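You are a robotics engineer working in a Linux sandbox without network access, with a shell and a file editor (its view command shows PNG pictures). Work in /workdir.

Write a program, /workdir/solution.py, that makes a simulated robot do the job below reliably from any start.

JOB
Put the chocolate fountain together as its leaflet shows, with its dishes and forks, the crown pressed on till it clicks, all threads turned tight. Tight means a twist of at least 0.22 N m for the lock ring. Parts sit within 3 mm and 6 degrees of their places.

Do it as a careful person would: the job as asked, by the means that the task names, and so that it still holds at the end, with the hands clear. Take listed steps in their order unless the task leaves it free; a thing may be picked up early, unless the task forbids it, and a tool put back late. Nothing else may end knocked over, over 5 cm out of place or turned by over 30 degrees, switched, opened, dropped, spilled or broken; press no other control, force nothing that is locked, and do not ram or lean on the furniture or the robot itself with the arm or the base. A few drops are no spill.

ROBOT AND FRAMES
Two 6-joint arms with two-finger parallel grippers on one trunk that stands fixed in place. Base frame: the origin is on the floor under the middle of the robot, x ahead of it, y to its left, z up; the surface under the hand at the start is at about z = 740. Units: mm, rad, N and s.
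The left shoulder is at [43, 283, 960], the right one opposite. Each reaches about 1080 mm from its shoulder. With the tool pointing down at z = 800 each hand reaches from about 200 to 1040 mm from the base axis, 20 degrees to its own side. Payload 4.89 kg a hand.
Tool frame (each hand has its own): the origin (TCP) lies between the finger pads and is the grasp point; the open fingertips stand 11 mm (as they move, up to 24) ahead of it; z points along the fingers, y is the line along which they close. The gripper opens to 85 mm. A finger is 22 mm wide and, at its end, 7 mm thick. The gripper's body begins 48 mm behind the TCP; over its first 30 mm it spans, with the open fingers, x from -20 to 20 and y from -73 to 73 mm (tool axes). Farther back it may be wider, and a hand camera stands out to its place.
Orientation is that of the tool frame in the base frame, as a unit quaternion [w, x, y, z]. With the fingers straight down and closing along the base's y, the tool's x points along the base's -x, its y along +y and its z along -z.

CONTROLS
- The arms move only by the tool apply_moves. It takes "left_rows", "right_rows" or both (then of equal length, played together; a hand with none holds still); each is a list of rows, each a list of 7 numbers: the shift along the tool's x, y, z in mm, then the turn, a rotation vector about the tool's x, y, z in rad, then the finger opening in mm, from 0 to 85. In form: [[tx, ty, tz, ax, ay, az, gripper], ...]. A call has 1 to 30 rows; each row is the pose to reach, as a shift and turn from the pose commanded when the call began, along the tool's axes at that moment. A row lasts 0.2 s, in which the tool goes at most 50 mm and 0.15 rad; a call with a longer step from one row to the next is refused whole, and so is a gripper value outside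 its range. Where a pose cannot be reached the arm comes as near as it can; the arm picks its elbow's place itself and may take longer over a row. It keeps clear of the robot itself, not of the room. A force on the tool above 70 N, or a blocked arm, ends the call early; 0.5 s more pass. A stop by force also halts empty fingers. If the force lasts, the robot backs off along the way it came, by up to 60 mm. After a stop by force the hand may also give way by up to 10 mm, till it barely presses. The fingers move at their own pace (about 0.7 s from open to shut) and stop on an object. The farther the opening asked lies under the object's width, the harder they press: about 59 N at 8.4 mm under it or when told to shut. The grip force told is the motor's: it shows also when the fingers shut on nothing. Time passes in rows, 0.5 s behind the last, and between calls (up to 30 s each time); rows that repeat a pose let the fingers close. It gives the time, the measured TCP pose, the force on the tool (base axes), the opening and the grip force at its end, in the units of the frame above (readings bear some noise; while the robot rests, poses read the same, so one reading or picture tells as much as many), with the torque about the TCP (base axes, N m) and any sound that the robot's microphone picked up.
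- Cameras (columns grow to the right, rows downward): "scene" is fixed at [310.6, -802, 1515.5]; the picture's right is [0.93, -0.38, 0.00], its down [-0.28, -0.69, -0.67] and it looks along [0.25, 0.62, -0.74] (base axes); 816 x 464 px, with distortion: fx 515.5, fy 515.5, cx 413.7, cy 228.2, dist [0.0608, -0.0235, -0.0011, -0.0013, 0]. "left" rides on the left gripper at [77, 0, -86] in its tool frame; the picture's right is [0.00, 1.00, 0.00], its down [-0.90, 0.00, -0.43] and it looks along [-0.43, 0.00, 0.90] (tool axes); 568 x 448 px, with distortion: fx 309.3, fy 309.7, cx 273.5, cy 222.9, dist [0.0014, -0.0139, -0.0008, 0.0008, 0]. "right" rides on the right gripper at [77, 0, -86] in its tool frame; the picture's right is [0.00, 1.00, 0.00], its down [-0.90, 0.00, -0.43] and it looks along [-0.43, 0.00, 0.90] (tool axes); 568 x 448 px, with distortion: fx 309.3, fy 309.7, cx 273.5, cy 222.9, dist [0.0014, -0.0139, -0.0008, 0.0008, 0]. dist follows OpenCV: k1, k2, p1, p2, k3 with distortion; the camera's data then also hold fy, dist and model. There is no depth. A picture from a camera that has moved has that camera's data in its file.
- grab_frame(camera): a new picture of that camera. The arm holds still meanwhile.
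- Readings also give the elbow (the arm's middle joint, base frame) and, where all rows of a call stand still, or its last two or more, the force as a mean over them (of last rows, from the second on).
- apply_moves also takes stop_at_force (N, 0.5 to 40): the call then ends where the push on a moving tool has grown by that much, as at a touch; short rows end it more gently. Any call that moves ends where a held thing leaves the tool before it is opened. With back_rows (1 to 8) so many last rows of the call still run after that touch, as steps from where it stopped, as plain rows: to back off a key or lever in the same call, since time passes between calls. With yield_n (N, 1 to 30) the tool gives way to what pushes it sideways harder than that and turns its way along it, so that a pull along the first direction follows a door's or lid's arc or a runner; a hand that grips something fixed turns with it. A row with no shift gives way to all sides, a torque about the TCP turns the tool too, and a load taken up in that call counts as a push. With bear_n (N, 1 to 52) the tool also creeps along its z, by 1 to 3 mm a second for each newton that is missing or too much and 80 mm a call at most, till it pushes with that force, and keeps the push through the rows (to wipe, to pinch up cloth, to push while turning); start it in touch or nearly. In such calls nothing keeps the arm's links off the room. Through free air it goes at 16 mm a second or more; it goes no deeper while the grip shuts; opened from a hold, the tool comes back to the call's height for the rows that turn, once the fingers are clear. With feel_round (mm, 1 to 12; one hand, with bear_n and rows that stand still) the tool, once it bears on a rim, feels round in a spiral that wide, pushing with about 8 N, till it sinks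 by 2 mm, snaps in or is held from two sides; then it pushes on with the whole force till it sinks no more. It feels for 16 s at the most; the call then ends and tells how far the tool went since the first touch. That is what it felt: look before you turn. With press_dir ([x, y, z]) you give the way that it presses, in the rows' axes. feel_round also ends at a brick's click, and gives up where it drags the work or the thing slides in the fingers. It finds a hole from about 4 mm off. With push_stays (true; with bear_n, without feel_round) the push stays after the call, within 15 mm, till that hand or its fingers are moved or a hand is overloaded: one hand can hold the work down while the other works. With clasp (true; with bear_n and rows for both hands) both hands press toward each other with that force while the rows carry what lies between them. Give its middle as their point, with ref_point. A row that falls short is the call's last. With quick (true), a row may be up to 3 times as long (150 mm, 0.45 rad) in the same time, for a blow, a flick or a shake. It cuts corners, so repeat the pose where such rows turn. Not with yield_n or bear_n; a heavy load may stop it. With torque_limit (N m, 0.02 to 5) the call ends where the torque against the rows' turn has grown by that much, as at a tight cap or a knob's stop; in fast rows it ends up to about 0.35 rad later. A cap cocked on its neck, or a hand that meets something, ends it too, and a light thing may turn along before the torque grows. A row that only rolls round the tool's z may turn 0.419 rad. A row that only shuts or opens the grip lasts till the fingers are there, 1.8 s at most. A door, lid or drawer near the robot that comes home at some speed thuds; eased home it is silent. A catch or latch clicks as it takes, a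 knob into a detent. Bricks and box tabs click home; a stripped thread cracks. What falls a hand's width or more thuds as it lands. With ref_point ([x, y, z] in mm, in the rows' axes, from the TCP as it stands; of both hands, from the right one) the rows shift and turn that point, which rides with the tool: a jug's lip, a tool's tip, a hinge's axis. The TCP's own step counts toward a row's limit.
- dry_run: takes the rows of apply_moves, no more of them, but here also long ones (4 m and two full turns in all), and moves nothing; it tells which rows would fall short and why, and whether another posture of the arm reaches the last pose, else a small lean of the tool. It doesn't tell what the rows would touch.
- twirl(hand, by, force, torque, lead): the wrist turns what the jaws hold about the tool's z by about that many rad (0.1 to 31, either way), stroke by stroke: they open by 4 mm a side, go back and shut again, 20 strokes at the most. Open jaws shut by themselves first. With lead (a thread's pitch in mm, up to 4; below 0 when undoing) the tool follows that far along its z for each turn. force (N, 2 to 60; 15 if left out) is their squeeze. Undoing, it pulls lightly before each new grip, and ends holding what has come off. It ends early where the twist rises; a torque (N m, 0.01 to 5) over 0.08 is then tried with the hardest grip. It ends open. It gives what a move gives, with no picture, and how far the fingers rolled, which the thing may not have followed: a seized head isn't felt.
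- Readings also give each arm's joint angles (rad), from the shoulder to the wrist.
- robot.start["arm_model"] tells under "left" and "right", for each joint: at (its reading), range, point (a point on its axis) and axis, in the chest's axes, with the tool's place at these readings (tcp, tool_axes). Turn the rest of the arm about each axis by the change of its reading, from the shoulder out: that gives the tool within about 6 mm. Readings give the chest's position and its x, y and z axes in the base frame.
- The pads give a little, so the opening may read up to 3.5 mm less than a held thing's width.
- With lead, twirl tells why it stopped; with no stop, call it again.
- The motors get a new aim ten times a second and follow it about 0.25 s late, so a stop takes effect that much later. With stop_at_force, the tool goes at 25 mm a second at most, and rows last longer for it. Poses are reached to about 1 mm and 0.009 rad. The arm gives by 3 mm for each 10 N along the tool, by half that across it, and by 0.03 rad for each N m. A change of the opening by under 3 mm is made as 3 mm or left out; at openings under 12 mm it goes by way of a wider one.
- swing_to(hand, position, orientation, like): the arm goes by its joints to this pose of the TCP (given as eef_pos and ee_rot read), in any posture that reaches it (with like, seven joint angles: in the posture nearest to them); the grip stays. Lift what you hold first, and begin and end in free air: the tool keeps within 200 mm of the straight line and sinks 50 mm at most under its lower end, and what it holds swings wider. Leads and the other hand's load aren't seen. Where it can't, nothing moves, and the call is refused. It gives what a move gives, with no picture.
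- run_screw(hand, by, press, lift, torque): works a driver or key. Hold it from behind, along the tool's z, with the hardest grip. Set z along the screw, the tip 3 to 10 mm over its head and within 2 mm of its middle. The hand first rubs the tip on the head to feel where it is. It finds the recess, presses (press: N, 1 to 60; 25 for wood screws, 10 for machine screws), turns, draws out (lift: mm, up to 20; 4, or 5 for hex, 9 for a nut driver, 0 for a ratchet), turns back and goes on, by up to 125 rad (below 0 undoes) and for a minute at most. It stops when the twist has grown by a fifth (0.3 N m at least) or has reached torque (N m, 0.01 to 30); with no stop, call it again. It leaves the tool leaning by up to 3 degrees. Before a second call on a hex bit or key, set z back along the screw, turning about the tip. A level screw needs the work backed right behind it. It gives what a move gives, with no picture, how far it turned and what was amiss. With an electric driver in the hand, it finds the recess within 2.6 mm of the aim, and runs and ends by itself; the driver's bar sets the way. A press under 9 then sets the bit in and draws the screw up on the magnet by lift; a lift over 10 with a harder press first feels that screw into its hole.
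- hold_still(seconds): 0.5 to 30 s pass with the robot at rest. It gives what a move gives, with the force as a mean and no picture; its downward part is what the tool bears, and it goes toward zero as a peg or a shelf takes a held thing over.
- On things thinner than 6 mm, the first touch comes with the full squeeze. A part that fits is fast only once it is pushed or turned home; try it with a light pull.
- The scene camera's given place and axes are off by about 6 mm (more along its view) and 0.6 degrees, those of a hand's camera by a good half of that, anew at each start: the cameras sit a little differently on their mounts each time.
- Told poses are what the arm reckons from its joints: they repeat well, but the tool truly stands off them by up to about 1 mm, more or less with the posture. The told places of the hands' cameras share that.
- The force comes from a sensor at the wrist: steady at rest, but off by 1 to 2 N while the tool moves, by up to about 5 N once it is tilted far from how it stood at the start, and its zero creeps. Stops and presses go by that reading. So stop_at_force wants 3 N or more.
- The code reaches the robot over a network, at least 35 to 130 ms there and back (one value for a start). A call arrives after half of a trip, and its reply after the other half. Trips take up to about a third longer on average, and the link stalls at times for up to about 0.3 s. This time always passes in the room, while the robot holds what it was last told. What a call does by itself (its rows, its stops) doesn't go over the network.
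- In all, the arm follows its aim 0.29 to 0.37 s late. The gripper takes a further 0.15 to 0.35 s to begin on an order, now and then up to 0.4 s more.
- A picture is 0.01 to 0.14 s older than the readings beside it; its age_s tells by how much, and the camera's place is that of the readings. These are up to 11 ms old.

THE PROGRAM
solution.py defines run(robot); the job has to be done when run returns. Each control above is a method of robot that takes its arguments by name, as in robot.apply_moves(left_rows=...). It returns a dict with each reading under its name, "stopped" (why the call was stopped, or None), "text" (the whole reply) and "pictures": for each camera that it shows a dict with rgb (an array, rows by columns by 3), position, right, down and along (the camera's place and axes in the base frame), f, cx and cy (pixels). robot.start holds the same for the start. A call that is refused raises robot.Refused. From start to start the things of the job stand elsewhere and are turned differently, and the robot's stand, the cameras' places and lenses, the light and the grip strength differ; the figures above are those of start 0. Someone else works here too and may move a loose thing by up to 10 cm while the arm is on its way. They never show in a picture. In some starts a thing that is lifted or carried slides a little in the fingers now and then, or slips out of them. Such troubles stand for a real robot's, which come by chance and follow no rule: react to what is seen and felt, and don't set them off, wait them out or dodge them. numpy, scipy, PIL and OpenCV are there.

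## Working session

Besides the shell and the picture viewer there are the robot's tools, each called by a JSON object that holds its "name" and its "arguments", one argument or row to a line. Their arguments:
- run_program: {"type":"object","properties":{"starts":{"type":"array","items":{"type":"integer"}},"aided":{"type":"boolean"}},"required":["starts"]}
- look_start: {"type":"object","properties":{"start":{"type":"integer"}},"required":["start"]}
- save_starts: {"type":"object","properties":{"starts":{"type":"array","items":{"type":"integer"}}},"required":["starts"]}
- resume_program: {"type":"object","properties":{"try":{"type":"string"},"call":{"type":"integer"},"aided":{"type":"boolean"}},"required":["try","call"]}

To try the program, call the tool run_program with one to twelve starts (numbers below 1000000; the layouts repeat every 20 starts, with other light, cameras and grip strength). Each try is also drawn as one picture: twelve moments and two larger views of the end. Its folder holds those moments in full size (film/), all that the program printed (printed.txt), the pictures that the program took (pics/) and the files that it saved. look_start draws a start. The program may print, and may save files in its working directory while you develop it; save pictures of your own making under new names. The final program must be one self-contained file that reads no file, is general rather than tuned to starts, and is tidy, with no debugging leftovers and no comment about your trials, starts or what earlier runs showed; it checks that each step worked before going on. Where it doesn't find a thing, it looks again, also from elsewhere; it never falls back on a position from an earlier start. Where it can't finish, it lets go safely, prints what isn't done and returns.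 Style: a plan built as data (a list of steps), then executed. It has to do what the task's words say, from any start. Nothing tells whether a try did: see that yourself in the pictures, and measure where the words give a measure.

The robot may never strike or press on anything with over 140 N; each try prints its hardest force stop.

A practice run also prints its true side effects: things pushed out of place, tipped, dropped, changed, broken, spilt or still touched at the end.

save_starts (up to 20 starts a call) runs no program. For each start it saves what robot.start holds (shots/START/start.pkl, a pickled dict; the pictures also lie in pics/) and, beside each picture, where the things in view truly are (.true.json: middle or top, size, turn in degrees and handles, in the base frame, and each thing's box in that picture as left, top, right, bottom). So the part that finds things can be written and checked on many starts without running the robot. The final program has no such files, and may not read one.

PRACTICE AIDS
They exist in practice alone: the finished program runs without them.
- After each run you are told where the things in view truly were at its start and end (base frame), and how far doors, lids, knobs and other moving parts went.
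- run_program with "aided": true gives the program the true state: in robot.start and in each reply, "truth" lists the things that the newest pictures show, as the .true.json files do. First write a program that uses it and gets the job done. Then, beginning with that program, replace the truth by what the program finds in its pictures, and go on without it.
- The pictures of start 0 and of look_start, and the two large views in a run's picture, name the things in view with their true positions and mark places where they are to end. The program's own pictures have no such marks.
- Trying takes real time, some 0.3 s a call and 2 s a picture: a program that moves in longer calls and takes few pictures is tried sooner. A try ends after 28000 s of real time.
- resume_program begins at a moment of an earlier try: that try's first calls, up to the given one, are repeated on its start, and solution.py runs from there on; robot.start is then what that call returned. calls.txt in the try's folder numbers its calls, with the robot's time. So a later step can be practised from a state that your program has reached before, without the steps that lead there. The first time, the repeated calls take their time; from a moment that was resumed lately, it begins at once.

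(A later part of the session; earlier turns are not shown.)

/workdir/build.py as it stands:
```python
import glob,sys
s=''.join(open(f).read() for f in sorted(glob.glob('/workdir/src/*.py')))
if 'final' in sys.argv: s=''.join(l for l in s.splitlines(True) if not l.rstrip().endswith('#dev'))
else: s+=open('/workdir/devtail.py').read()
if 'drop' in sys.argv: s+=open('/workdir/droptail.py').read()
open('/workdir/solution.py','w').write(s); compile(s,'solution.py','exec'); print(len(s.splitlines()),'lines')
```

```bash
cd /workdir && cat src/c_vision.py
```

```text
# ---------------------------------------------------------------- the gripper

def fingertip(opening):
    """How far the fingertips stand ahead of the TCP."""
    return np.interp(opening, [0, 13, 30, 45, 56, 70, 85], [24, 24.3, 23.7, 21.6, 19.8, 16.4, 11])


def gripper_boxes(opening):
    """The fingers' links and the palm in the tool frame, each as a centre pose and half sizes."""
    y, z = opening / 2, fingertip(opening)
    knuckle = np.interp(opening, [0, 85], [56, 66])
    links = [((y + 3.75, z - 38), (y + 3.75, z), 11, 3.75),
             ((y + 10, z - 38), (y + 9, z - 14), 9, 4.5),
             ((y + 28, z - 54), (y + 9, z - 31), 13.5, 7),
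             ((12.7, -77), (y + 11, z - 40), 19.5, 6.5),
             ((knuckle, -92), (y + 25, z - 45), 13.5, 6.5),
             ((15, -100), (15, -49), 18, 15)]
    boxes = []
    for (start, end, width, thickness), side in itertools.product(links, (-1, 1)):
        start, end = np.array([[0, side * start[0], start[1]], [0, side * end[0], end[1]]])
        along = unit(end - start)
        boxes.append((Pose((start + end) / 2, np.c_[[1, 0, 0], np.cross(along, [1, 0, 0]), along]),
                      np.array([width, thickness, length(end - start) / 2])))
    return boxes


# ---------------------------------------------------------------- seeing

def ramp(values, low, high):
    return np.clip((values - low) / (high - low), 0, 1)


def blur(image, sigma):
    return cv2.GaussianBlur(image, (0, 0), sigma)


def told_pose(picture):
    axes = np.array([picture['right'], picture['down'], picture['along']], float).T
    return Pose(picture['position'], turn(turn_vector(axes)))


class Mount:
    """How a camera is told to sit on its tool, and how it truly sits in that told frame."""

    def __init__(self, told):
        self.told, self.pose = told, Pose()


class View:
    """One picture of a hand camera, made ready for matching."""

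    def __init__(self, picture, opening, mount):
        self.told, self.mount = told_pose(picture), mount
        self.tool = self.told @ mount.told.inverse()
        self.focus = np.array([picture['f'], picture.get('fy', picture['f'])], float)
        self.centre = np.array([picture['cx'], picture['cy']], float)
        self.size = np.array(picture['rgb'].shape[1::-1])
        matrix = np.r_[np.c_[np.diag(self.focus), self.centre], [UP]]
        maps = cv2.initUndistortRectifyMap(matrix, np.array(picture.get('dist', [0.0] * 5), float), None,
                                           matrix, tuple(map(int, self.size)), cv2.CV_32FC1)
        rgb = cv2.remap(np.asarray(picture['rgb'], np.float32), *maps, cv2.INTER_CUBIC,
                        borderMode=cv2.BORDER_REPLICATE).clip(0, 255)
        self.rgb = rgb.astype(np.uint8) if _D['keep'] or _D['n'] > 15 else None  #dev
        image = blur(rgb, 0.7)
        self.image = (image * 64).astype(np.int16)
        self.free_depth = self._hand_depth(opening)
        self.noise, self.fields = self._edge_fields(image)
        self.tints = self._tints(image)

    @property
    def camera(self):
        return self.told @ self.mount.pose

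    def _hand_depth(self, opening):
        """For each pixel, how far the camera sees before its own hand is in the way."""
        u, v = np.meshgrid(np.arange(1.5, self.size[0], 4), np.arange(1.5, self.size[1], 4))
        camera = self.tool.inverse() @ self.camera
        rays = np.dstack([(np.dstack([u, v]) - self.centre) / self.focus, np.ones_like(u)]) @ camera.R.T
        depth = np.full(u.shape, np.inf)
        for box, half in gripper_boxes(opening):
            ends = np.sort([(side * (half + 1) - box.inner(camera.p)) / (rays @ box.R + 1e-9)
                            for side in (-1, 1)], 0)
            enter, leave = ends[0].max(-1), ends[1].min(-1)
            depth = np.where((enter < leave) & (enter > 0), np.minimum(depth, enter), depth)
        depth = cv2.erode(np.minimum(depth, 1e4).astype(np.int16), np.ones((3, 3)))
        depth = cv2.resize(depth, tuple(map(int, self.size)), interpolation=cv2.INTER_NEAREST)
        depth[:3] = depth[-3:] = depth[:, :3] = depth[:, -3:] = 0
        return depth

    def _edge_fields(self, image):
        """The grain, and at three blurs each pixel's edge strength (up to 127) along twice its normal's angle."""
        gain = 60 / (blur(image, 2.5) + 25)
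        dx, dy = (cv2.Sobel(image, cv2.CV_32F, *order, scale=1 / 8) * gain for order in ((1, 0), (0, 1)))
        energy = (dx * dx + dy * dy).mean(2)
        noise = max(np.sqrt(np.percentile(energy[self.free_depth > 500], 30)), 0.25)
        scale = cv2.dilate(energy, np.ones((3, 3))) + 0.1 * blur(energy, 3) + (2 * noise + 0.9) ** 2
        doubled = np.dstack([(dx * dx - dy * dy).mean(2), 2 * (dx * dy).mean(2)]) / scale[..., None]
        fields = [np.round(127 * blur(doubled, sigma)).astype(np.int8) for sigma in (0.5, 1.2, 3.0)]
        return noise, [field.reshape(-1, 2).T.copy() for field in fields]

    def _tints(self, image):
        """For each tint, how far (up to 255) each pixel has it."""
        red, green, blue = np.moveaxis(np.log(image + 8), -1, 0)
        grey = (np.abs(red - green) < 0.2) & (np.abs(green - blue) < 0.25) & (self.free_depth > 500)
        grey &= green > np.percentile(green, 20)
        warm, yellow, light = (a - (np.median(a[grey]) if grey.any() else 0)
                               for a in (red - green, green - blue, green))
        colour, ridge = np.hypot(warm, yellow), cv2.morphologyEx(light, cv2.MORPH_TOPHAT, np.ones((13, 13)))
        return {name: (tint * 255).astype(np.uint8) for name, tint in {
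            'red': ramp(warm, 0.3, 0.55) * ramp(yellow - 0.45 * warm, 0.12, -0.02),
            'orange': ramp(warm, 0.25, 0.45) * ramp(yellow, 0.15, 0.3),
            'dark': ramp(light, -0.25, -0.55) * ramp(warm, 0.45, 0.25),
            'white': ramp(cv2.dilate(light, np.ones((5, 5))), 0.0, 0.25) * ramp(colour, 0.3, 0.2),
            'gleam': cv2.dilate(ramp(ridge, 0.08, 0.2), np.ones((3, 3))),
            'grey': ramp(colour, 0.4, 0.25),
            'busy': np.hypot(*self.fields[1]).reshape(light.shape) > 38,
        }.items()}

    def _rays(self, points):
        """For points of the base frame: their pixels' columns and rows, and their depths."""
        camera = self.camera
        x, y, z = camera.R.T @ points.reshape(-1, 3).T - (camera.p @ camera.R)[:, None]
        z = np.maximum(z, 1.0)
        return [row.reshape(points.shape[:-1]) for row in
                (x / z * self.focus[0] + self.centre[0], y / z * self.focus[1] + self.centre[1], z)]

    def project(self, points):
        return np.stack(self._rays(points)[:2], -1)

    def locate(self, points):
        """Flat pixel indices of points, and which of them the camera can see."""
        u, v, depth = self._rays(points)
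        width, height = self.size
        index = (v + 0.5).clip(0, height - 1).astype(int) * width + (u + 0.5).clip(0, width - 1).astype(int)
        return index, (depth > 20) & (depth < self.free_depth.take(index))

    def tangents(self, points, directions):
        return unit(self.project(points + directions * 0.1) - self.project(points))

    def agreement(self, points, tangents, level):
        """How well the picture shows an edge along each tangent (-1 to 1), and where it can tell."""
        index, seen = self.locate(points)
        u, v = np.moveaxis(tangents, -1, 0)
        first, second = (field.take(index) for field in self.fields[level])
        return (first * ((v * v - u * u) / 127) - second * (2 * u * v / 127)) * seen, seen

    def edges_of(self, thing, covers=()):
        """Points and directions of a thing's edges that are in sight, and their share of all."""
        eye = self.camera.p
        if not self.locate(thing.pose.outer(thing.shape.hull[::9]))[1].any():
            return np.zeros((0, 3)), np.zeros((0, 3)), 0.0
        edges = thing.shape.edges_from(thing.pose.inner(eye))
        points, directions = thing.pose.outer(edges[:, :3]), edges[:, 3:] @ thing.pose.R.T
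        seen = self.locate(points)[1]
        sight = thing.middle + np.outer(np.linspace(0, 1, 30), eye - thing.middle)
        covers = [cover for cover in covers if cover is not thing
                  and length(sight - cover.middle).min() < cover.shape.reach + thing.shape.reach]
        if covers:
            seen[seen] = unhidden(points[seen], eye, lambda p: distance_to(covers, p))
        return points[seen], directions[seen], seen.mean()

    def without(self, things):
        """This view, less the edges that the things account for."""
        mask = np.ones(self.size[::-1], np.int8)
        for thing in things:
            points, directions, _ = self.edges_of(thing, things)
            strokes = self.project(points[:, None] + directions[:, None] * [[-2], [2]])
            cv2.polylines(mask, list(strokes.round().astype(np.int32)), False, 0, 4)
        view = copy.copy(self)
        view.fields = [field * mask.ravel() for field in self.fields]
        return view

    def nearest_edges(self, pixels, tangents, reach):
        """Offsets across each tangent to the likeliest edge within reach, and whether there is one."""
        normals = tangents[:, ::-1] * [-1, 1]
        steps = np.arange(-reach - 1, reach + 1.01, 0.25)
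        across = pixels[:, None] + normals[:, None] * steps[:, None]
        profile = np.mean([cv2.remap(self.image, (across + tangents[:, None] * side).astype(np.float32), None,
                                     cv2.INTER_LINEAR, borderMode=cv2.BORDER_REPLICATE)
                           for side in (-1.5, 0, 1.5)], 0)
        profile *= 60 / (profile.mean(1, keepdims=True) + 25 * 64)
        slope, steps = length(profile[:, 4:] - profile[:, :-4]) / np.sqrt(3), steps[2:-2]
        inner, enough = slope[:, 1:-1], 1.5 * self.noise + 0.6
        merit = np.minimum(inner, 5 * enough) * (inner >= slope[:, 2:]) * (inner >= slope[:, :-2])
        best = (merit * np.exp(-0.5 * (steps[1:-1] / reach) ** 2)).argmax(1) + 1
        peak = slope[np.arange(len(best)), best]
        weights = np.maximum(slope - 0.6 * peak[:, None], 0) * (np.abs(steps - steps[best, None]) < 1.3)
        return normals, weights @ steps / (weights.sum(1) + 1e-9), merit.max(1) > enough


def match(thing, views, covers=()):
    """How well the pictures show the thing (about 0.5 and more if they do), and how much of it."""
    total = coverage = 0.0
    for view in views:
        points, directions, share = view.edges_of(thing, covers)
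        if len(points):
            total += share * view.agreement(points, view.tangents(points, directions), 0)[0].mean()
            coverage += share
    return total / max(coverage, 1e-6), coverage


def likeliest(motions, thing, view, covers=(), doubt=0.0):
    """The motions, sorted by how well the picture would show the thing's edges after each.

    Each millimetre that a motion shifts an edge counts against it by doubt.
    """
    points, directions, _ = view.edges_of(thing, covers)
    if not len(points):
        return [Pose()]
    points, directions = (rows[::len(rows) // 150 + 1] for rows in (points, directions))
    places, turns = np.array([m.p for m in motions]), np.array([m.R.T for m in motions])
    moved = places[:, None] + points @ turns
    support = view.agreement(moved, view.tangents(moved, directions @ turns), 1)[0].mean(1)
    return [motions[i] for i in np.argsort(doubt * length(moved - points).max(1) - support)]


def fit(things, views, spread, axes=np.eye(3), covers=(), reaches=(4, 3, 2, 1.5, 1.5), calibrate=False):
    """Moves things, as one body, till their edges lie on those in the pictures.

    spread tells how far they may be off: three shifts along the given axes and three turns about
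    them. With calibrate, the cameras' mounts are fitted too.
    """
    mounts = list({id(view.mount): view.mount for view in views}.values()) if calibrate else []
    spread = np.r_[spread, np.tile([2.5, 2.5, 2.5, 0.004, 0.004, 0.004], len(mounts))] + 1e-6
    moved = np.zeros(len(spread))
    for reach in reaches:
        pivot, rows, offsets = things[0].middle, [np.zeros((0, len(spread)))], [np.zeros(0)]
        for view, thing in itertools.product(views, things):
            points, directions, _ = view.edges_of(thing, [*covers, *things])
            if len(points) < 5:
                continue
            camera, pixels = view.camera, view.project(points)
            normals, offset, found = view.nearest_edges(pixels, view.tangents(points, directions), reach)
            local, scaled = camera.inner(points), normals * view.focus
            slopes = np.c_[scaled, -(scaled * local[:, :2]).sum(1) / local[:, 2]] / local[:, 2:]
            world, row = slopes @ camera.R.T, np.zeros((len(points), len(spread)))
            row[:, :6] = np.c_[world @ axes, np.cross(points - pivot, world) @ axes]
            if calibrate:
                first = 6 + 6 * mounts.index(view.mount)
                row[:, first:first + 6] = -np.c_[slopes, np.cross(local, slopes)]
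            rows.append(row[found])
            offsets.append(offset[found])
        rows, offsets, step = np.vstack(rows), np.concatenate(offsets), np.zeros(len(spread))
        for _ in range(4):
            weights = 0.5 / (1 + ((offsets - rows @ step) / (reach / 3)) ** 2)
            step = np.linalg.solve(rows.T @ (rows * weights[:, None]) + np.diag(spread ** -2),
                                   rows.T @ (offsets * weights) - moved / spread ** 2)
        moved += step
        motion = Pose(pivot + axes @ step[:3], turn(axes @ step[3:6])) @ Pose(-pivot)
        for thing in things:
            thing.pose = motion @ thing.pose
        for mount, change in zip(mounts, step[6:].reshape(-1, 6)):
            mount.pose = mount.pose @ Pose(change[:3], turn(change[3:]))


def tint_share(views, spots, pose, shifts=np.zeros((1, 3)), slack=0):
    """How far the pictures show the spots' tints, for the pose moved by each of the shifts."""
    total, count = np.full(len(shifts), 1e-3), np.full(len(shifts), 1e-3)
    for view, (name, spot) in itertools.product(views, spots):
        tint = cv2.dilate(view.tints[name], np.ones((slack, slack))) if slack else view.tints[name]
        index, seen = view.locate(pose.outer(spot) + shifts)
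        total += tint.ravel()[index] / 255 * seen
        count += seen
    return total / count * ((count > 0.5) | (not spots))


def merit(thing, views, covers=()):
    """How sure it is that the thing is there, by its edges, its tints and how much of it is seen."""
    quality, coverage = match(thing, views, covers)
    return quality * coverage / (coverage + 0.5) * tint_share(views, thing.shape.spots, thing.pose)[0]


class Relief:
    """The height of the known things over a patch of the table, for finding parts that fell on them."""

    def __init__(self, things, low, high):
        self.low = low - 150
        grid = lattice(*(np.arange(a, b, 2) for a, b in zip(self.low, high + 150)), [TABLE + 240])
        tops = grid.reshape(-1, 3)
        drops = free_run(tops, np.tile(-UP, (len(tops), 1)), tops[:, 2] - TABLE, lambda p: distance_to(things, p))
        heights = np.maximum(tops[:, 2] - drops, TABLE).reshape(grid.shape[:2]).astype(np.float32)
        self.narrowed, self.widened = cv2.erode(heights, np.ones((3, 3))), cv2.dilate(heights, np.ones((5, 5)))

    def perches(self, part, rest, places):
        """Of the places, raised onto the things, those where a part in this pose would be propped up.

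        A small lean needs no known prop: the part may have pushed a fork under itself as it fell.
        """
        hull = rest.outer(part.hull[np.linspace(0, len(part.hull) - 1, 150).astype(int)])
        cells = sum(np.round(xy / 2).astype(int) @ [self.narrowed.shape[1], 1]
                    for xy in (places[:, None, :2] - self.low, hull[:, :2]))
        heights, ground = (self.narrowed.take(cells) - hull[:, 2]).max(1), self.widened.take(cells)
        near = heights[:, None] + hull[:, 2] - ground < 4
        ahead = (hull - rest.outer(part.middle))[:, :2] @ unit(rest.axis[:2])
        propped = (near & (ahead > -3)).any(1) & (near & (ahead < 3)).any(1) & (ground > TABLE).any(1)
        return np.c_[places[:, :2], heights][propped | (abs(rest.lean - part.tilts[0]) < 0.5)]


def scan(shape, rests, views, low, high, taken, step, level, count, relief):
    """Tries a shape in its resting poses all over a patch of the table, or of its relief; gives the likeliest."""
    grid = lattice(*(np.arange(a, b, step) for a, b in zip(low, high)), [TABLE]).reshape(-1, 3)
    trials, sieved = [], {}
    for rest in rests:
        mark = rest.outer(shape.mark[1])
        key = tuple(mark.round())
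        if relief or key not in sieved:
            places = relief.perches(shape, rest, grid) if relief else grid
            places = places[distance_to(taken, places + mark) > 0]
            sieved[key] = places[tint_share(views, [shape.mark], rest, places, slack=27) > 0.6]
        tinted = tint_share(views, shape.spots, rest, sieved[key])
        places, tinted = sieved[key][tinted > 0.5], tinted[tinted > 0.5]
        cells = np.floor(places[:, :2] / 70) @ [1000, 1]
        for cell in np.unique(cells):
            here = places[cells == cell]
            pose, shifts = rest + here.mean(0), here - here.mean(0)
            total, coverage = np.zeros(len(here)), np.full(len(here), 0.5)
            for view in views:
                if view.locate(pose.outer(shape.hull[::len(shape.hull) // 20]))[1].mean() > 0.1:
                    edges = shape.sketch_from(pose.inner(view.camera.p))
                    points = pose.outer(edges[:, :3])
                    tangents = view.tangents(points, edges[:, 3:] @ pose.R.T)
                    values, seen = view.agreement(points + shifts[:, None], tangents, level)
                    total += values.mean(1)
                    coverage += seen.mean(1)
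            scores = total / coverage * tinted[cells == cell]
            trials += [(scores[i], pose + shifts[i]) for i in np.argsort(-scores)[:3]]
    things, apart = [], max(4 * step, shape.radius / 2)
    for _, pose in sorted(trials, key=lambda trial: -trial[0]):
        thing = Thing(shape, pose)
        if len(things) < count and all(length(thing.middle - other.middle) > apart for other in things):
            things.append(thing)
    return things


def settle(thing, views, covers, reaches):
    """Fits a thing that rests on the table."""
    fit([thing], views, [10, 10, 0, 0, 0, 0.1 if 0.1 < thing.pose.lean < 3 else 1], covers=covers, reaches=reaches)


def search(shape, rests, views, low, high, known=(), step=4.0, count=6):
    """Things of this shape on a patch of the table, each with its merit, the surest first."""
    coarse = shape in (BASE, LEAFLET)
    found = []
    for thing in scan(shape, rests, views, low, high, known, step, 2 if coarse else 1, count, None):
        settle(thing, views, known, (8, 5, 3, 2) if coarse else (3, 3, 2, 1.5))
        if not any(overlap(thing, other) for other in known):
            found.append((merit(thing, views, known), thing))
    return sorted(found, key=lambda entry: -entry[0])


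def search_perched(part, views, low, high, known):
    """Like search, for a part that lies on the known things or leans against them."""
    props = [thing for thing in known if thing.shape is not LEAFLET]
    rests, bare = part.rests(np.arange(0, 2.3, 6 / part.reach)), [view.without(props) for view in views]
    found = []
    for thing in scan(part, rests, bare, low, high, known, 5, 1, 24, Relief(props, low, high)):
        fit([thing], views, [5, 5, 5, 0.15, 0.15, 0.15], covers=known, reaches=(6, 4, 4, 3, 3, 2, 1.5, 1.5))
        hull = thing.pose.outer(part.hull)
        if distance_to(known, hull).min() > -5 and hull[:, 2].min() > TABLE - 3:
            found.append((0.9 * merit(thing, bare, known), thing))
    return found


def overlap(thing, other):
    """Whether two things would take the same room on the table."""
    if thing.shape is LEAFLET or other.shape in (BASE, LEAFLET):
        return (other.distance(thing.pose.outer(thing.shape.hull[::7])) < -3).mean() > 0.03
    first, second = (t.pose.outer(np.outer(np.linspace(0.1, 0.9, 9), UP) * t.shape.height)[:, :2]
                     for t in (thing, other))
    return length(first[:, None] - second).min() < 0.6 * (thing.shape.radius + other.shape.radius)


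class Cloud:
    """An obstacle made of balls of one radius."""

    def __init__(self, centres, radius):
        self.tree, self.radius = cKDTree(np.vstack([centres, [[0, 0, -1e4]]])), radius

    def distance(self, points):
        reach = self.tree.query(points, distance_upper_bound=FAR + self.radius)[0]
        return np.minimum(reach - self.radius, FAR)


def colour_votes(views, points):
    """In how many of the pictures each point looks coloured, and in how many grey."""
    coloured, grey = np.zeros((2, *points.shape[:-1]))
    for view in views:
        index, seen = view.locate(points)
        tinted = cv2.erode(view.tints['grey'], np.ones((5, 5))).ravel()[index] < 128
        coloured += seen & tinted
        grey += seen & ~tinted
    return coloured, grey


def lattice(*axes):
    return np.stack(np.meshgrid(*axes, indexing='ij'), -1).astype(float)


def find_front(views):
    """The x from which on the grey table top is seen, and not the floor."""
    points = lattice(range(250, 450, 5), range(-400, 400, 20), [TABLE])
    coloured, grey = (votes.sum((1, 2)) for votes in colour_votes(views, points))
    return points[grey <= coloured, 0, 0, 0].max(initial=250) + 15


def find_clutter(views, known, low, high):
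    """Other things on the table: the room that looks coloured from every side and is no part."""
    cells = lattice(np.arange(low[0], high[0], 9), np.arange(low[1], high[1], 9), TABLE + np.arange(6, 160, 10))
    coloured, grey = colour_votes(views, cells)
    solid = (coloured >= 2) & (grey <= 0.2 * coloured)
    solid[solid] = distance_to(known, cells[solid]) > 14
    return Cloud(cells[np.logical_and.accumulate(solid, -1)], 6)
```

```bash
cd /workdir && cat src/a_geometry.py src/b_shapes.py
```

```text
"""Puts the chocolate fountain together as its leaflet shows.

The parts are found by matching models of their edges to the pictures of the hand cameras, which
are first calibrated on the fountain's base. Grasps and paths are chosen by reach and clearance.
The job itself is the list PLAN at the end of the file. Units: mm, rad, N.
"""
import copy
import itertools
from dataclasses import dataclass

import cv2
import numpy as np
from scipy.spatial import cKDTree
from scipy.spatial.transform import Rotation

TABLE = 740.0
UP = np.array([0.0, 0.0, 1.0])
FAR = 40.0  # distances are only told apart up to this


# ---------------------------------------------------------------- geometry

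def turn(vector):
    return Rotation.from_rotvec(vector).as_matrix()


def turn_vector(matrix):
    return Rotation.from_matrix(matrix).as_rotvec()


def length(vectors):
    return np.linalg.norm(vectors, axis=-1)


def unit(vectors):
    return vectors / (length(vectors)[..., None] + 1e-12)


def wrap(angle):
    return (angle + np.pi) % (2 * np.pi) - np.pi


def attitude(yaw, pitch=0.0, roll=0.0):
    """Tool axes with the fingers down, then leant toward the heading yaw by pitch."""
    return turn(UP * yaw) @ turn([roll, -pitch, 0]) @ np.diag([-1.0, 1.0, -1.0])


class Pose:
    """A frame: its origin p and its axes as the columns of R."""

    def __init__(self, p=(0, 0, 0), R=None):
        self.p = np.array(p, float)
        self.R = np.eye(3) if R is None else R

    def __matmul__(self, other):
        return Pose(self.outer(other.p), self.R @ other.R)

    def __add__(self, shift):
        return Pose(self.p + shift, self.R)

    def __sub__(self, shift):
        return Pose(self.p - shift, self.R)

    @property
    def axis(self):
        return self.R[:, 2]

    @property
    def lean(self):
        return np.arccos(np.clip(self.R[2, 2], -1, 1))

    @property
    def heading(self):
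        return np.arctan2(self.R[1, 2], self.R[0, 2])

    def inverse(self):
        return Pose(-self.R.T @ self.p, self.R.T)

    def outer(self, points):
        return np.asarray(points) @ self.R.T + self.p

    def inner(self, points):
        return (np.asarray(points) - self.p) @ self.R


def outline(radius, core=(0, 0), spacing=3.0):
    """Points round a rounded rectangle (a circle if core is nil), with their outward normals."""
    count = int(np.ceil(max(radius, 5) * np.pi / 2 / spacing))
    angles = (np.arange(4 * count) + 0.5) * np.pi / 2 / count
    normals = [np.c_[np.cos(angles), np.sin(angles)]]
    centres = [np.sign(normals[0]) * core]
    for across, side in itertools.product((0, 1), (-1, 1)):
        count = int(2 * core[1 - across] / spacing)
        normal, along = np.eye(2)[across] * side, np.eye(2)[1 - across]
        steps = ((np.arange(count) + 0.5) * 2 / max(count, 1) - 1)[:, None]
        normals.append(np.tile(normal, (count, 1)))
        centres.append((normal + along * steps) * core)
    return np.vstack(centres) + radius * np.vstack(normals), np.vstack(normals)


def rim(radius, z, at=(0, 0), core=(0, 0), spacing=3.0):
    """A level edge, as rows of point and tangent."""
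    points, normals = outline(radius, core, spacing)
    ones = np.ones(len(points))
    return np.c_[points + at, z * ones, -normals[:, 1], normals[:, 0], 0 * ones]


def line(start, end, spacing=3.0):
    """A straight edge, as rows of point and tangent."""
    start, span = np.array(start, float), np.subtract(end, start, dtype=float)
    count = int(np.ceil(length(span) / spacing))
    points = start + span * (np.arange(count)[:, None] + 0.5) / count
    return np.c_[points, np.tile(unit(span), (count, 1))]


class Solid:
    """An anticlockwise profile [(r, z), ...] swept round the z axis or round a rectangle."""

    CELL = 0.25

    def __init__(self, profile, at=(0, 0), core=(0, 0)):
        self.at, self.core = np.array(at, float), np.array(core, float)
        self.starts = np.array(profile, float)
        self.spans = np.roll(self.starts, -1, 0) - self.starts
        self.normals = unit(self.spans[:, ::-1] * [1, -1])
        self.low = self.starts[:, 1].min() - FAR
        self.table = self._distance_table()
        self.edges, self.faces = self._mesh()

    def _surface(self):
        """Indices of the profile's sides, less the one that lies on the axis."""
        return np.flatnonzero((self.starts[:, 0] > 0) | (self.spans[:, 0] != 0))

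    def _distance_table(self):
        r_end, z_end = self.starts.max(0) + FAR
        grid = np.stack(np.meshgrid(np.arange(0, r_end, self.CELL),
                                    np.arange(self.low, z_end, self.CELL), indexing='ij'), -1)
        distance, inside = np.full(grid.shape[:2], FAR), np.zeros(grid.shape[:2], bool)
        for i in self._surface():
            offset, span = grid - self.starts[i], self.spans[i]
            share = np.clip(offset @ span / (span @ span), 0, 1)
            distance = np.minimum(distance, length(offset - share[..., None] * span))
            if span[1]:
                level = (offset[..., 1] + 1e-6) / span[1]
                inside ^= (level >= 0) & (level < 1) & (offset[..., 0] < level * span[0])
        return np.where(inside, -distance, distance).astype(np.float32)

    def _mesh(self):
        """Edges that may form the silhouette, and the normals of the faces on their two sides."""
        def raised(directions, normal):
            return np.c_[directions * normal[0], np.full(len(directions), normal[1])]

        angles = (np.arange(64) + 0.5) * np.pi / 32
        before, here, after = (np.c_[np.cos(angles + a), np.sin(angles + a)]
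                               for a in (-np.pi / 64, 0, np.pi / 64))
        edges, faces = [], []
        for i in self._surface():
            (r, z), normal = self.starts[i], self.normals[i]
            if r > 0:
                outward = outline(r, self.core)[1]
                edges.append(rim(r, z, self.at, self.core))
                faces.append(np.c_[raised(outward, self.normals[i - 1]), raised(outward, normal)])
            if normal[0]:
                for r, z, dr, dz in line(self.starts[i], self.starts[i] + self.spans[i]):
                    xy = self.at + np.sign(here) * self.core + r * here
                    edges.append(np.c_[xy, np.full(64, z), raised(here, (dr, dz))])
                    faces.append(np.c_[raised(before, normal), raised(after, normal)])
        return np.vstack(edges), np.vstack(faces)

    def silhouette(self, eye):
        sight = eye - self.edges[:, :3]
        first = np.einsum('ij,ij->i', self.faces[:, :3], sight)
        second = np.einsum('ij,ij->i', self.faces[:, 3:], sight)
        return self.edges[first * second < 0]

    def distance(self, points):
        xy = np.maximum(np.abs(points[..., :2] - self.at) - self.core, 0)
        rows = np.hypot(xy[..., 0], xy[..., 1]) / self.CELL + 0.5
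        columns = (points[..., 2] - self.low) / self.CELL + 0.5
        return self.table[np.minimum(rows, len(self.table) - 1).astype(int),
                          np.clip(columns, 0, self.table.shape[1] - 1).astype(int)]


class Flight:
    """The auger's right-handed screw blade."""

    def __init__(self, radius, lead, low, high, thickness):
        self.radius, self.lead, self.low, self.high = radius, lead, low, high
        self.thickness = thickness
        angles = np.arange(0, (high - low) / lead * 2 * np.pi, 0.27)
        rise = lead / (2 * np.pi)
        points = np.c_[radius * np.cos(angles), radius * np.sin(angles), low + rise * angles]
        self.edges = np.c_[points, unit(np.gradient(points, axis=0))]

    def silhouette(self, eye):
        return self.edges

    def distance(self, points):
        x, y, z = np.moveaxis(points, -1, 0)
        phase = wrap((z - self.low) / self.lead * 2 * np.pi - np.arctan2(y, x))
        return np.max([np.abs(phase) * self.lead / (2 * np.pi) - self.thickness / 2,
                       np.hypot(x, y) - self.radius, self.low - z, z - self.high], 0)


class Wedge:
    """The leaflet, leaning back along x from its foot, with the room that its stand takes."""

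    def __init__(self, width, height, slope, depth):
        self.width, self.depth = width, depth
        self.rise = np.array([np.cos(slope), 0, np.sin(slope)])
        self.top = height * self.rise
        side = np.array([0, width / 2, 0])
        corners = [-side, side, side + self.top, self.top - side]
        self.edges = np.vstack([line(corners[i - 1], corners[i], 10) for i in range(4)])

    def silhouette(self, eye):
        return self.edges

    def distance(self, points):
        x, y, z = np.moveaxis(points, -1, 0)
        return np.max([z * self.rise[0] - x * self.rise[2], np.abs(y) - self.width / 2,
                       z - self.top[2], x - self.depth], 0)


class Shape:
    """What a thing looks like: solids, further edges on them, and spots of a telling tint.

    The mark is a spot near which its tint always shows; it rules out most places at a glance.
    """

    def __init__(self, solids, edges, mark, spots=()):
        self.solids, self.mark, self.spots = solids, mark, spots
        self.edges = np.vstack([np.zeros((0, 6)), *edges])
        self.hull = np.vstack([solid.edges[:, :3] for solid in solids])
        self.radius = length(self.hull[:, :2]).max()
        self.height = self.hull[:, 2].max()
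        self.middle = UP * self.height / 2
        self.reach = length(self.hull - self.middle).max()
        self._sketches = {}

    def distance(self, points):
        return np.min([solid.distance(points) for solid in self.solids], 0)

    def edges_from(self, eye):
        """The edges that an eye at this place sees, in the shape's own frame."""
        edges = np.vstack([self.edges] + [solid.silhouette(eye) for solid in self.solids])
        edges = edges[length(np.cross(edges[:, 3:], unit(eye - edges[:, :3]))) > 0.3]
        return edges[unhidden(edges[:, :3], eye, self.distance)]

    def sketch_from(self, eye):
        """A few of those edges, remembered for each rough direction of view."""
        key = tuple(np.round(unit(eye - self.middle) * 7).astype(int))
        if key not in self._sketches:
            edges = self.edges_from(self.middle + unit(np.array(key, float)) * max(400, 4 * self.radius))
            self._sketches[key] = edges[np.linspace(0, len(edges) - 1, 90).astype(int)] \
                if len(edges) > 90 else edges
        return self._sketches[key]


def free_run(points, rays, ends, distance):
    """How far each ray from its point runs before it meets something; inf if it gets to its end."""
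    travelled, hit = np.ones(len(points)), np.zeros(len(points), bool)
    active = np.arange(len(points))
    for _ in range(40):
        if not len(active):
            break
        gap = distance(points[active] + rays[active] * travelled[active, None])
        hit[active[gap < -0.4]] = True
        active, gap = active[gap >= -0.4], gap[gap >= -0.4]
        travelled[active] += np.maximum(gap, 1.0)
        active = active[travelled[active] < ends[active]]
    return np.where(hit, travelled, np.inf)


def unhidden(points, eye, distance):
    """Which points have a free line of sight to the eye."""
    return np.isinf(free_run(points, unit(eye - points), np.minimum(length(eye - points), 300), distance))


@dataclass(eq=False)
class Thing:
    """A shape at a pose."""
    shape: Shape
    pose: Pose
    source: object = None

    @property
    def middle(self):
        return self.pose.outer(self.shape.middle)

    def distance(self, points):
        local = self.pose.inner(points)
        result = np.full(local.shape[:-1], FAR)
        near = (np.abs(local - self.shape.middle)
                < np.array([self.shape.radius, self.shape.radius, self.shape.middle[2]]) + FAR).all(-1)
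        result[near] = self.shape.distance(local[near])
        return result


def distance_to(things, points):
    return np.min([np.full(points.shape[:-1], FAR)] + [thing.distance(points) for thing in things], 0)


# ---------------------------------------------------------------- the things of the job

class Part(Shape):
    """A kind of loose part, with its axis along z and its foot at z = 0.

    width: what lies between the pads that hold it; band: the heights that the pads may cover;
    tilts: the leans of its axis in which it can rest on the table, the usual one first.
    """

    def __init__(self, name, count, width, band, tilts, *looks):
        super().__init__(*looks)
        self.name, self.count, self.width, self.band, self.tilts = name, count, width, band, tilts
        self.round = not any(isinstance(solid, Flight) for solid in self.solids)

    def rests(self, tilts):
        """Poses on a table at z = 0, with the mark over the origin."""
        for tilt in tilts:
            tipped = turn([0, tilt, 0])
            origin = -tipped @ self.mark[1] * [1, 1, 0] - UP * (self.hull @ tipped[2]).min()
            headings = 1 + int(np.sin(tilt) * (12 + 1.5 * self.reach))
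            spins = 1 if self.round else 10 if headings == 1 else 3
            for heading, spin in itertools.product(circle(headings), circle(spins)):
                yield Pose(R=turn(UP * heading)) @ Pose(origin, tipped @ turn(UP * spin))


def circle(count):
    return np.arange(count) * 2 * np.pi / count


def post(radius, low, high):
    return [(0, low), (radius, low), (radius, high), (0, high)]


def ring_of(tint, radius, z):
    return [(tint, (radius * np.cos(a), radius * np.sin(a), z)) for a in circle(4)]


def tier(name, dome, inner):
    """A dome, given from its edge inward, with a collar 12 mm high on top."""
    outer, foot = dome[-1]
    top = foot + 12
    under = [(r - 2.5, max(z - 2.5, 0)) for r, z in reversed(dome[:-2])]
    solid = Solid(dome + [(outer, top), (inner, top), (inner, foot - 2)] + under)
    return Part(name, 1, 2 * outer, (foot + 2, top), [0], [solid],
                [rim(*dome[0]), rim(outer, top), rim(inner, top)], ('busy', (0, 0, top)))


WELLS = [(-83, -68.2), (83, -68.2)]
HOLES = [(-94, 80), (-94, 38), (94, 80), (94, 38)]
HOLDERS = [(-93.9, 59), (93.9, 59)]

BASE = Shape(
    [Solid(post(31.5, 2.4, 22.9), core=(86, 70)),
     Solid([(0, 23), (66, 23), (63.1, 58.3), (58, 62), (0, 62)]),
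     Solid(post(14.9, 62, 92.8)),
     Solid(post(3.2, 93, 106.5)),
     *(Solid(post(11.6, 23, 83.1), at, (0, 23.1)) for at in HOLDERS)],
    [*(rim(22.9, 22.3, at) for at in WELLS),
     *(rim(11.6, z, at, (0, 23.1)) for at in HOLDERS for z in (23, 83.1))],
    ('red', (*HOLDERS[0], 80)),
    [*(('red', (*at, 80)) for at in 2 * HOLDERS), *ring_of('dark', 92, 23)])
LEAFLET = Shape(
    [Wedge(420, 297, np.radians(60), 240)], [], ('white', (5, 0, 8)),
    [('white', (s / 2, y, s * 0.866)) for s in (6, 100, 200, 290) for y in (0, -204, 204)])
DISH = Part(
    'dish', 2, 56, (14, 35), [0, np.pi / 2, np.pi],
    [Solid([(0, 0), (22, 0), (22, 8), (27.6, 12), (28, 35), (24.7, 35), (24.7, 14), (19, 10), (0, 10)])],
    [rim(28, 35), rim(24.7, 35), rim(22, 0)], ('busy', (0, 0, 35)))
BASIN = Part(
    'basin', 1, 3.2, (13, 31), [0],
    [Solid([(15.7, 0), (63, 0), (76.5, 31.5), (73, 31.5), (61.3, 3), (15.7, 3)])],
    [rim(76.5, 31.5), rim(72.2, 30.3), rim(61.3, 3.3), rim(15.7, 3)], ('busy', (0, 0, 3)))
RING = Part(
    'lock ring', 1, 51, (3, 14), [0],
    [Solid([(16.3, 0), (25.7, 0.5), (25.5, 13.4), (15.2, 13.4), (15, 1.3)])], [rim(15.2, 13.4)],
    ('dark', (0, 0, 7)), ring_of('dark', 20, 14))
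AUGER = Part(
    'auger', 1, 21.6, (78, 106), [0, np.pi / 2],
    [Solid([(0, 0), (10.7, 0), (10.7, 15.3), (4, 15.3), (4, 114), (0, 114)]), Flight(11, 16, 19, 105, 2)],
    [rim(10.7, 15.3)], ('busy', (0, 0, 60)), [('grey', (0, 0, z)) for z in (8, 30, 50, 70)])
TOWER = Part(
    'tower', 1, 29.6, (104, 131), [0, 1.66],
    [Solid([(19, 0), (22.8, 0), (22.8, 40), (19.8, 40), (19.8, 70.5), (17.1, 70.5), (17.1, 100),
            (14.9, 100), (14.8, 131.7), (11.4, 131.7), (11.4, 30)])],
    [rim(22.8, 40), rim(19.8, 70.5), rim(17.1, 100), rim(14.8, 131.7), rim(11.4, 131.7)],
    ('busy', (0, 0, 120)))
LARGE_TIER = tier('large tier', [(56.9, 0), (50, 8.5), (40, 17), (30, 21.5), (23.7, 22)], 19.9)
MEDIUM_TIER = tier('medium tier', [(46.9, 0), (41, 7.5), (33, 15), (25, 19.5), (21.1, 20)], 17.2)
SMALL_TIER = tier('small tier', [(37, 0), (33, 6.5), (27, 13.5), (21.5, 17.5), (18.8, 18)], 14.9)
CROWN = Part(
    'crown', 1, 47.6, (12, 32), [0, 1.39, np.pi],
    [Solid([(15, 0), (19.5, 0), (19.5, 18.6), (23.7, 24.8), (21.1, 24.8), (11.8, 15), (11.8, 10), (15, 10)])],
    [rim(23.7, 24.8), rim(11.8, 15)], ('red', (0, 0, 20)), ring_of('red', 18, 21))
FORK = Part(
    'fork', 4, 12.4, (94, 114), [np.pi / 2],
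    [Solid([(0, 0), (1.3, 18), (1.3, 41), (3, 47), (3, 56), (6.3, 56), (6.3, 129.5), (4.8, 132), (0, 132)])],
    [rim(6.3, 56, spacing=1), rim(4.8, 132, spacing=1)],
    ('orange', (0, 0, 94)),
    [*(('orange', (0, 0, z)) for z in (60, 82, 106, 128)), *(('gleam', (0, 0, z)) for z in (10, 30, 50)),
     *(('grey', spot) for spot in ((0, -16, 94), (0, 16, 94), (0, 0, 143)))])
PARTS = [DISH, BASIN, RING, AUGER, TOWER, LARGE_TIER, MEDIUM_TIER, SMALL_TIER, CROWN, FORK]
```

```bash
cd /workdir && python3 build.py drop
```

```text
1862 lines
```

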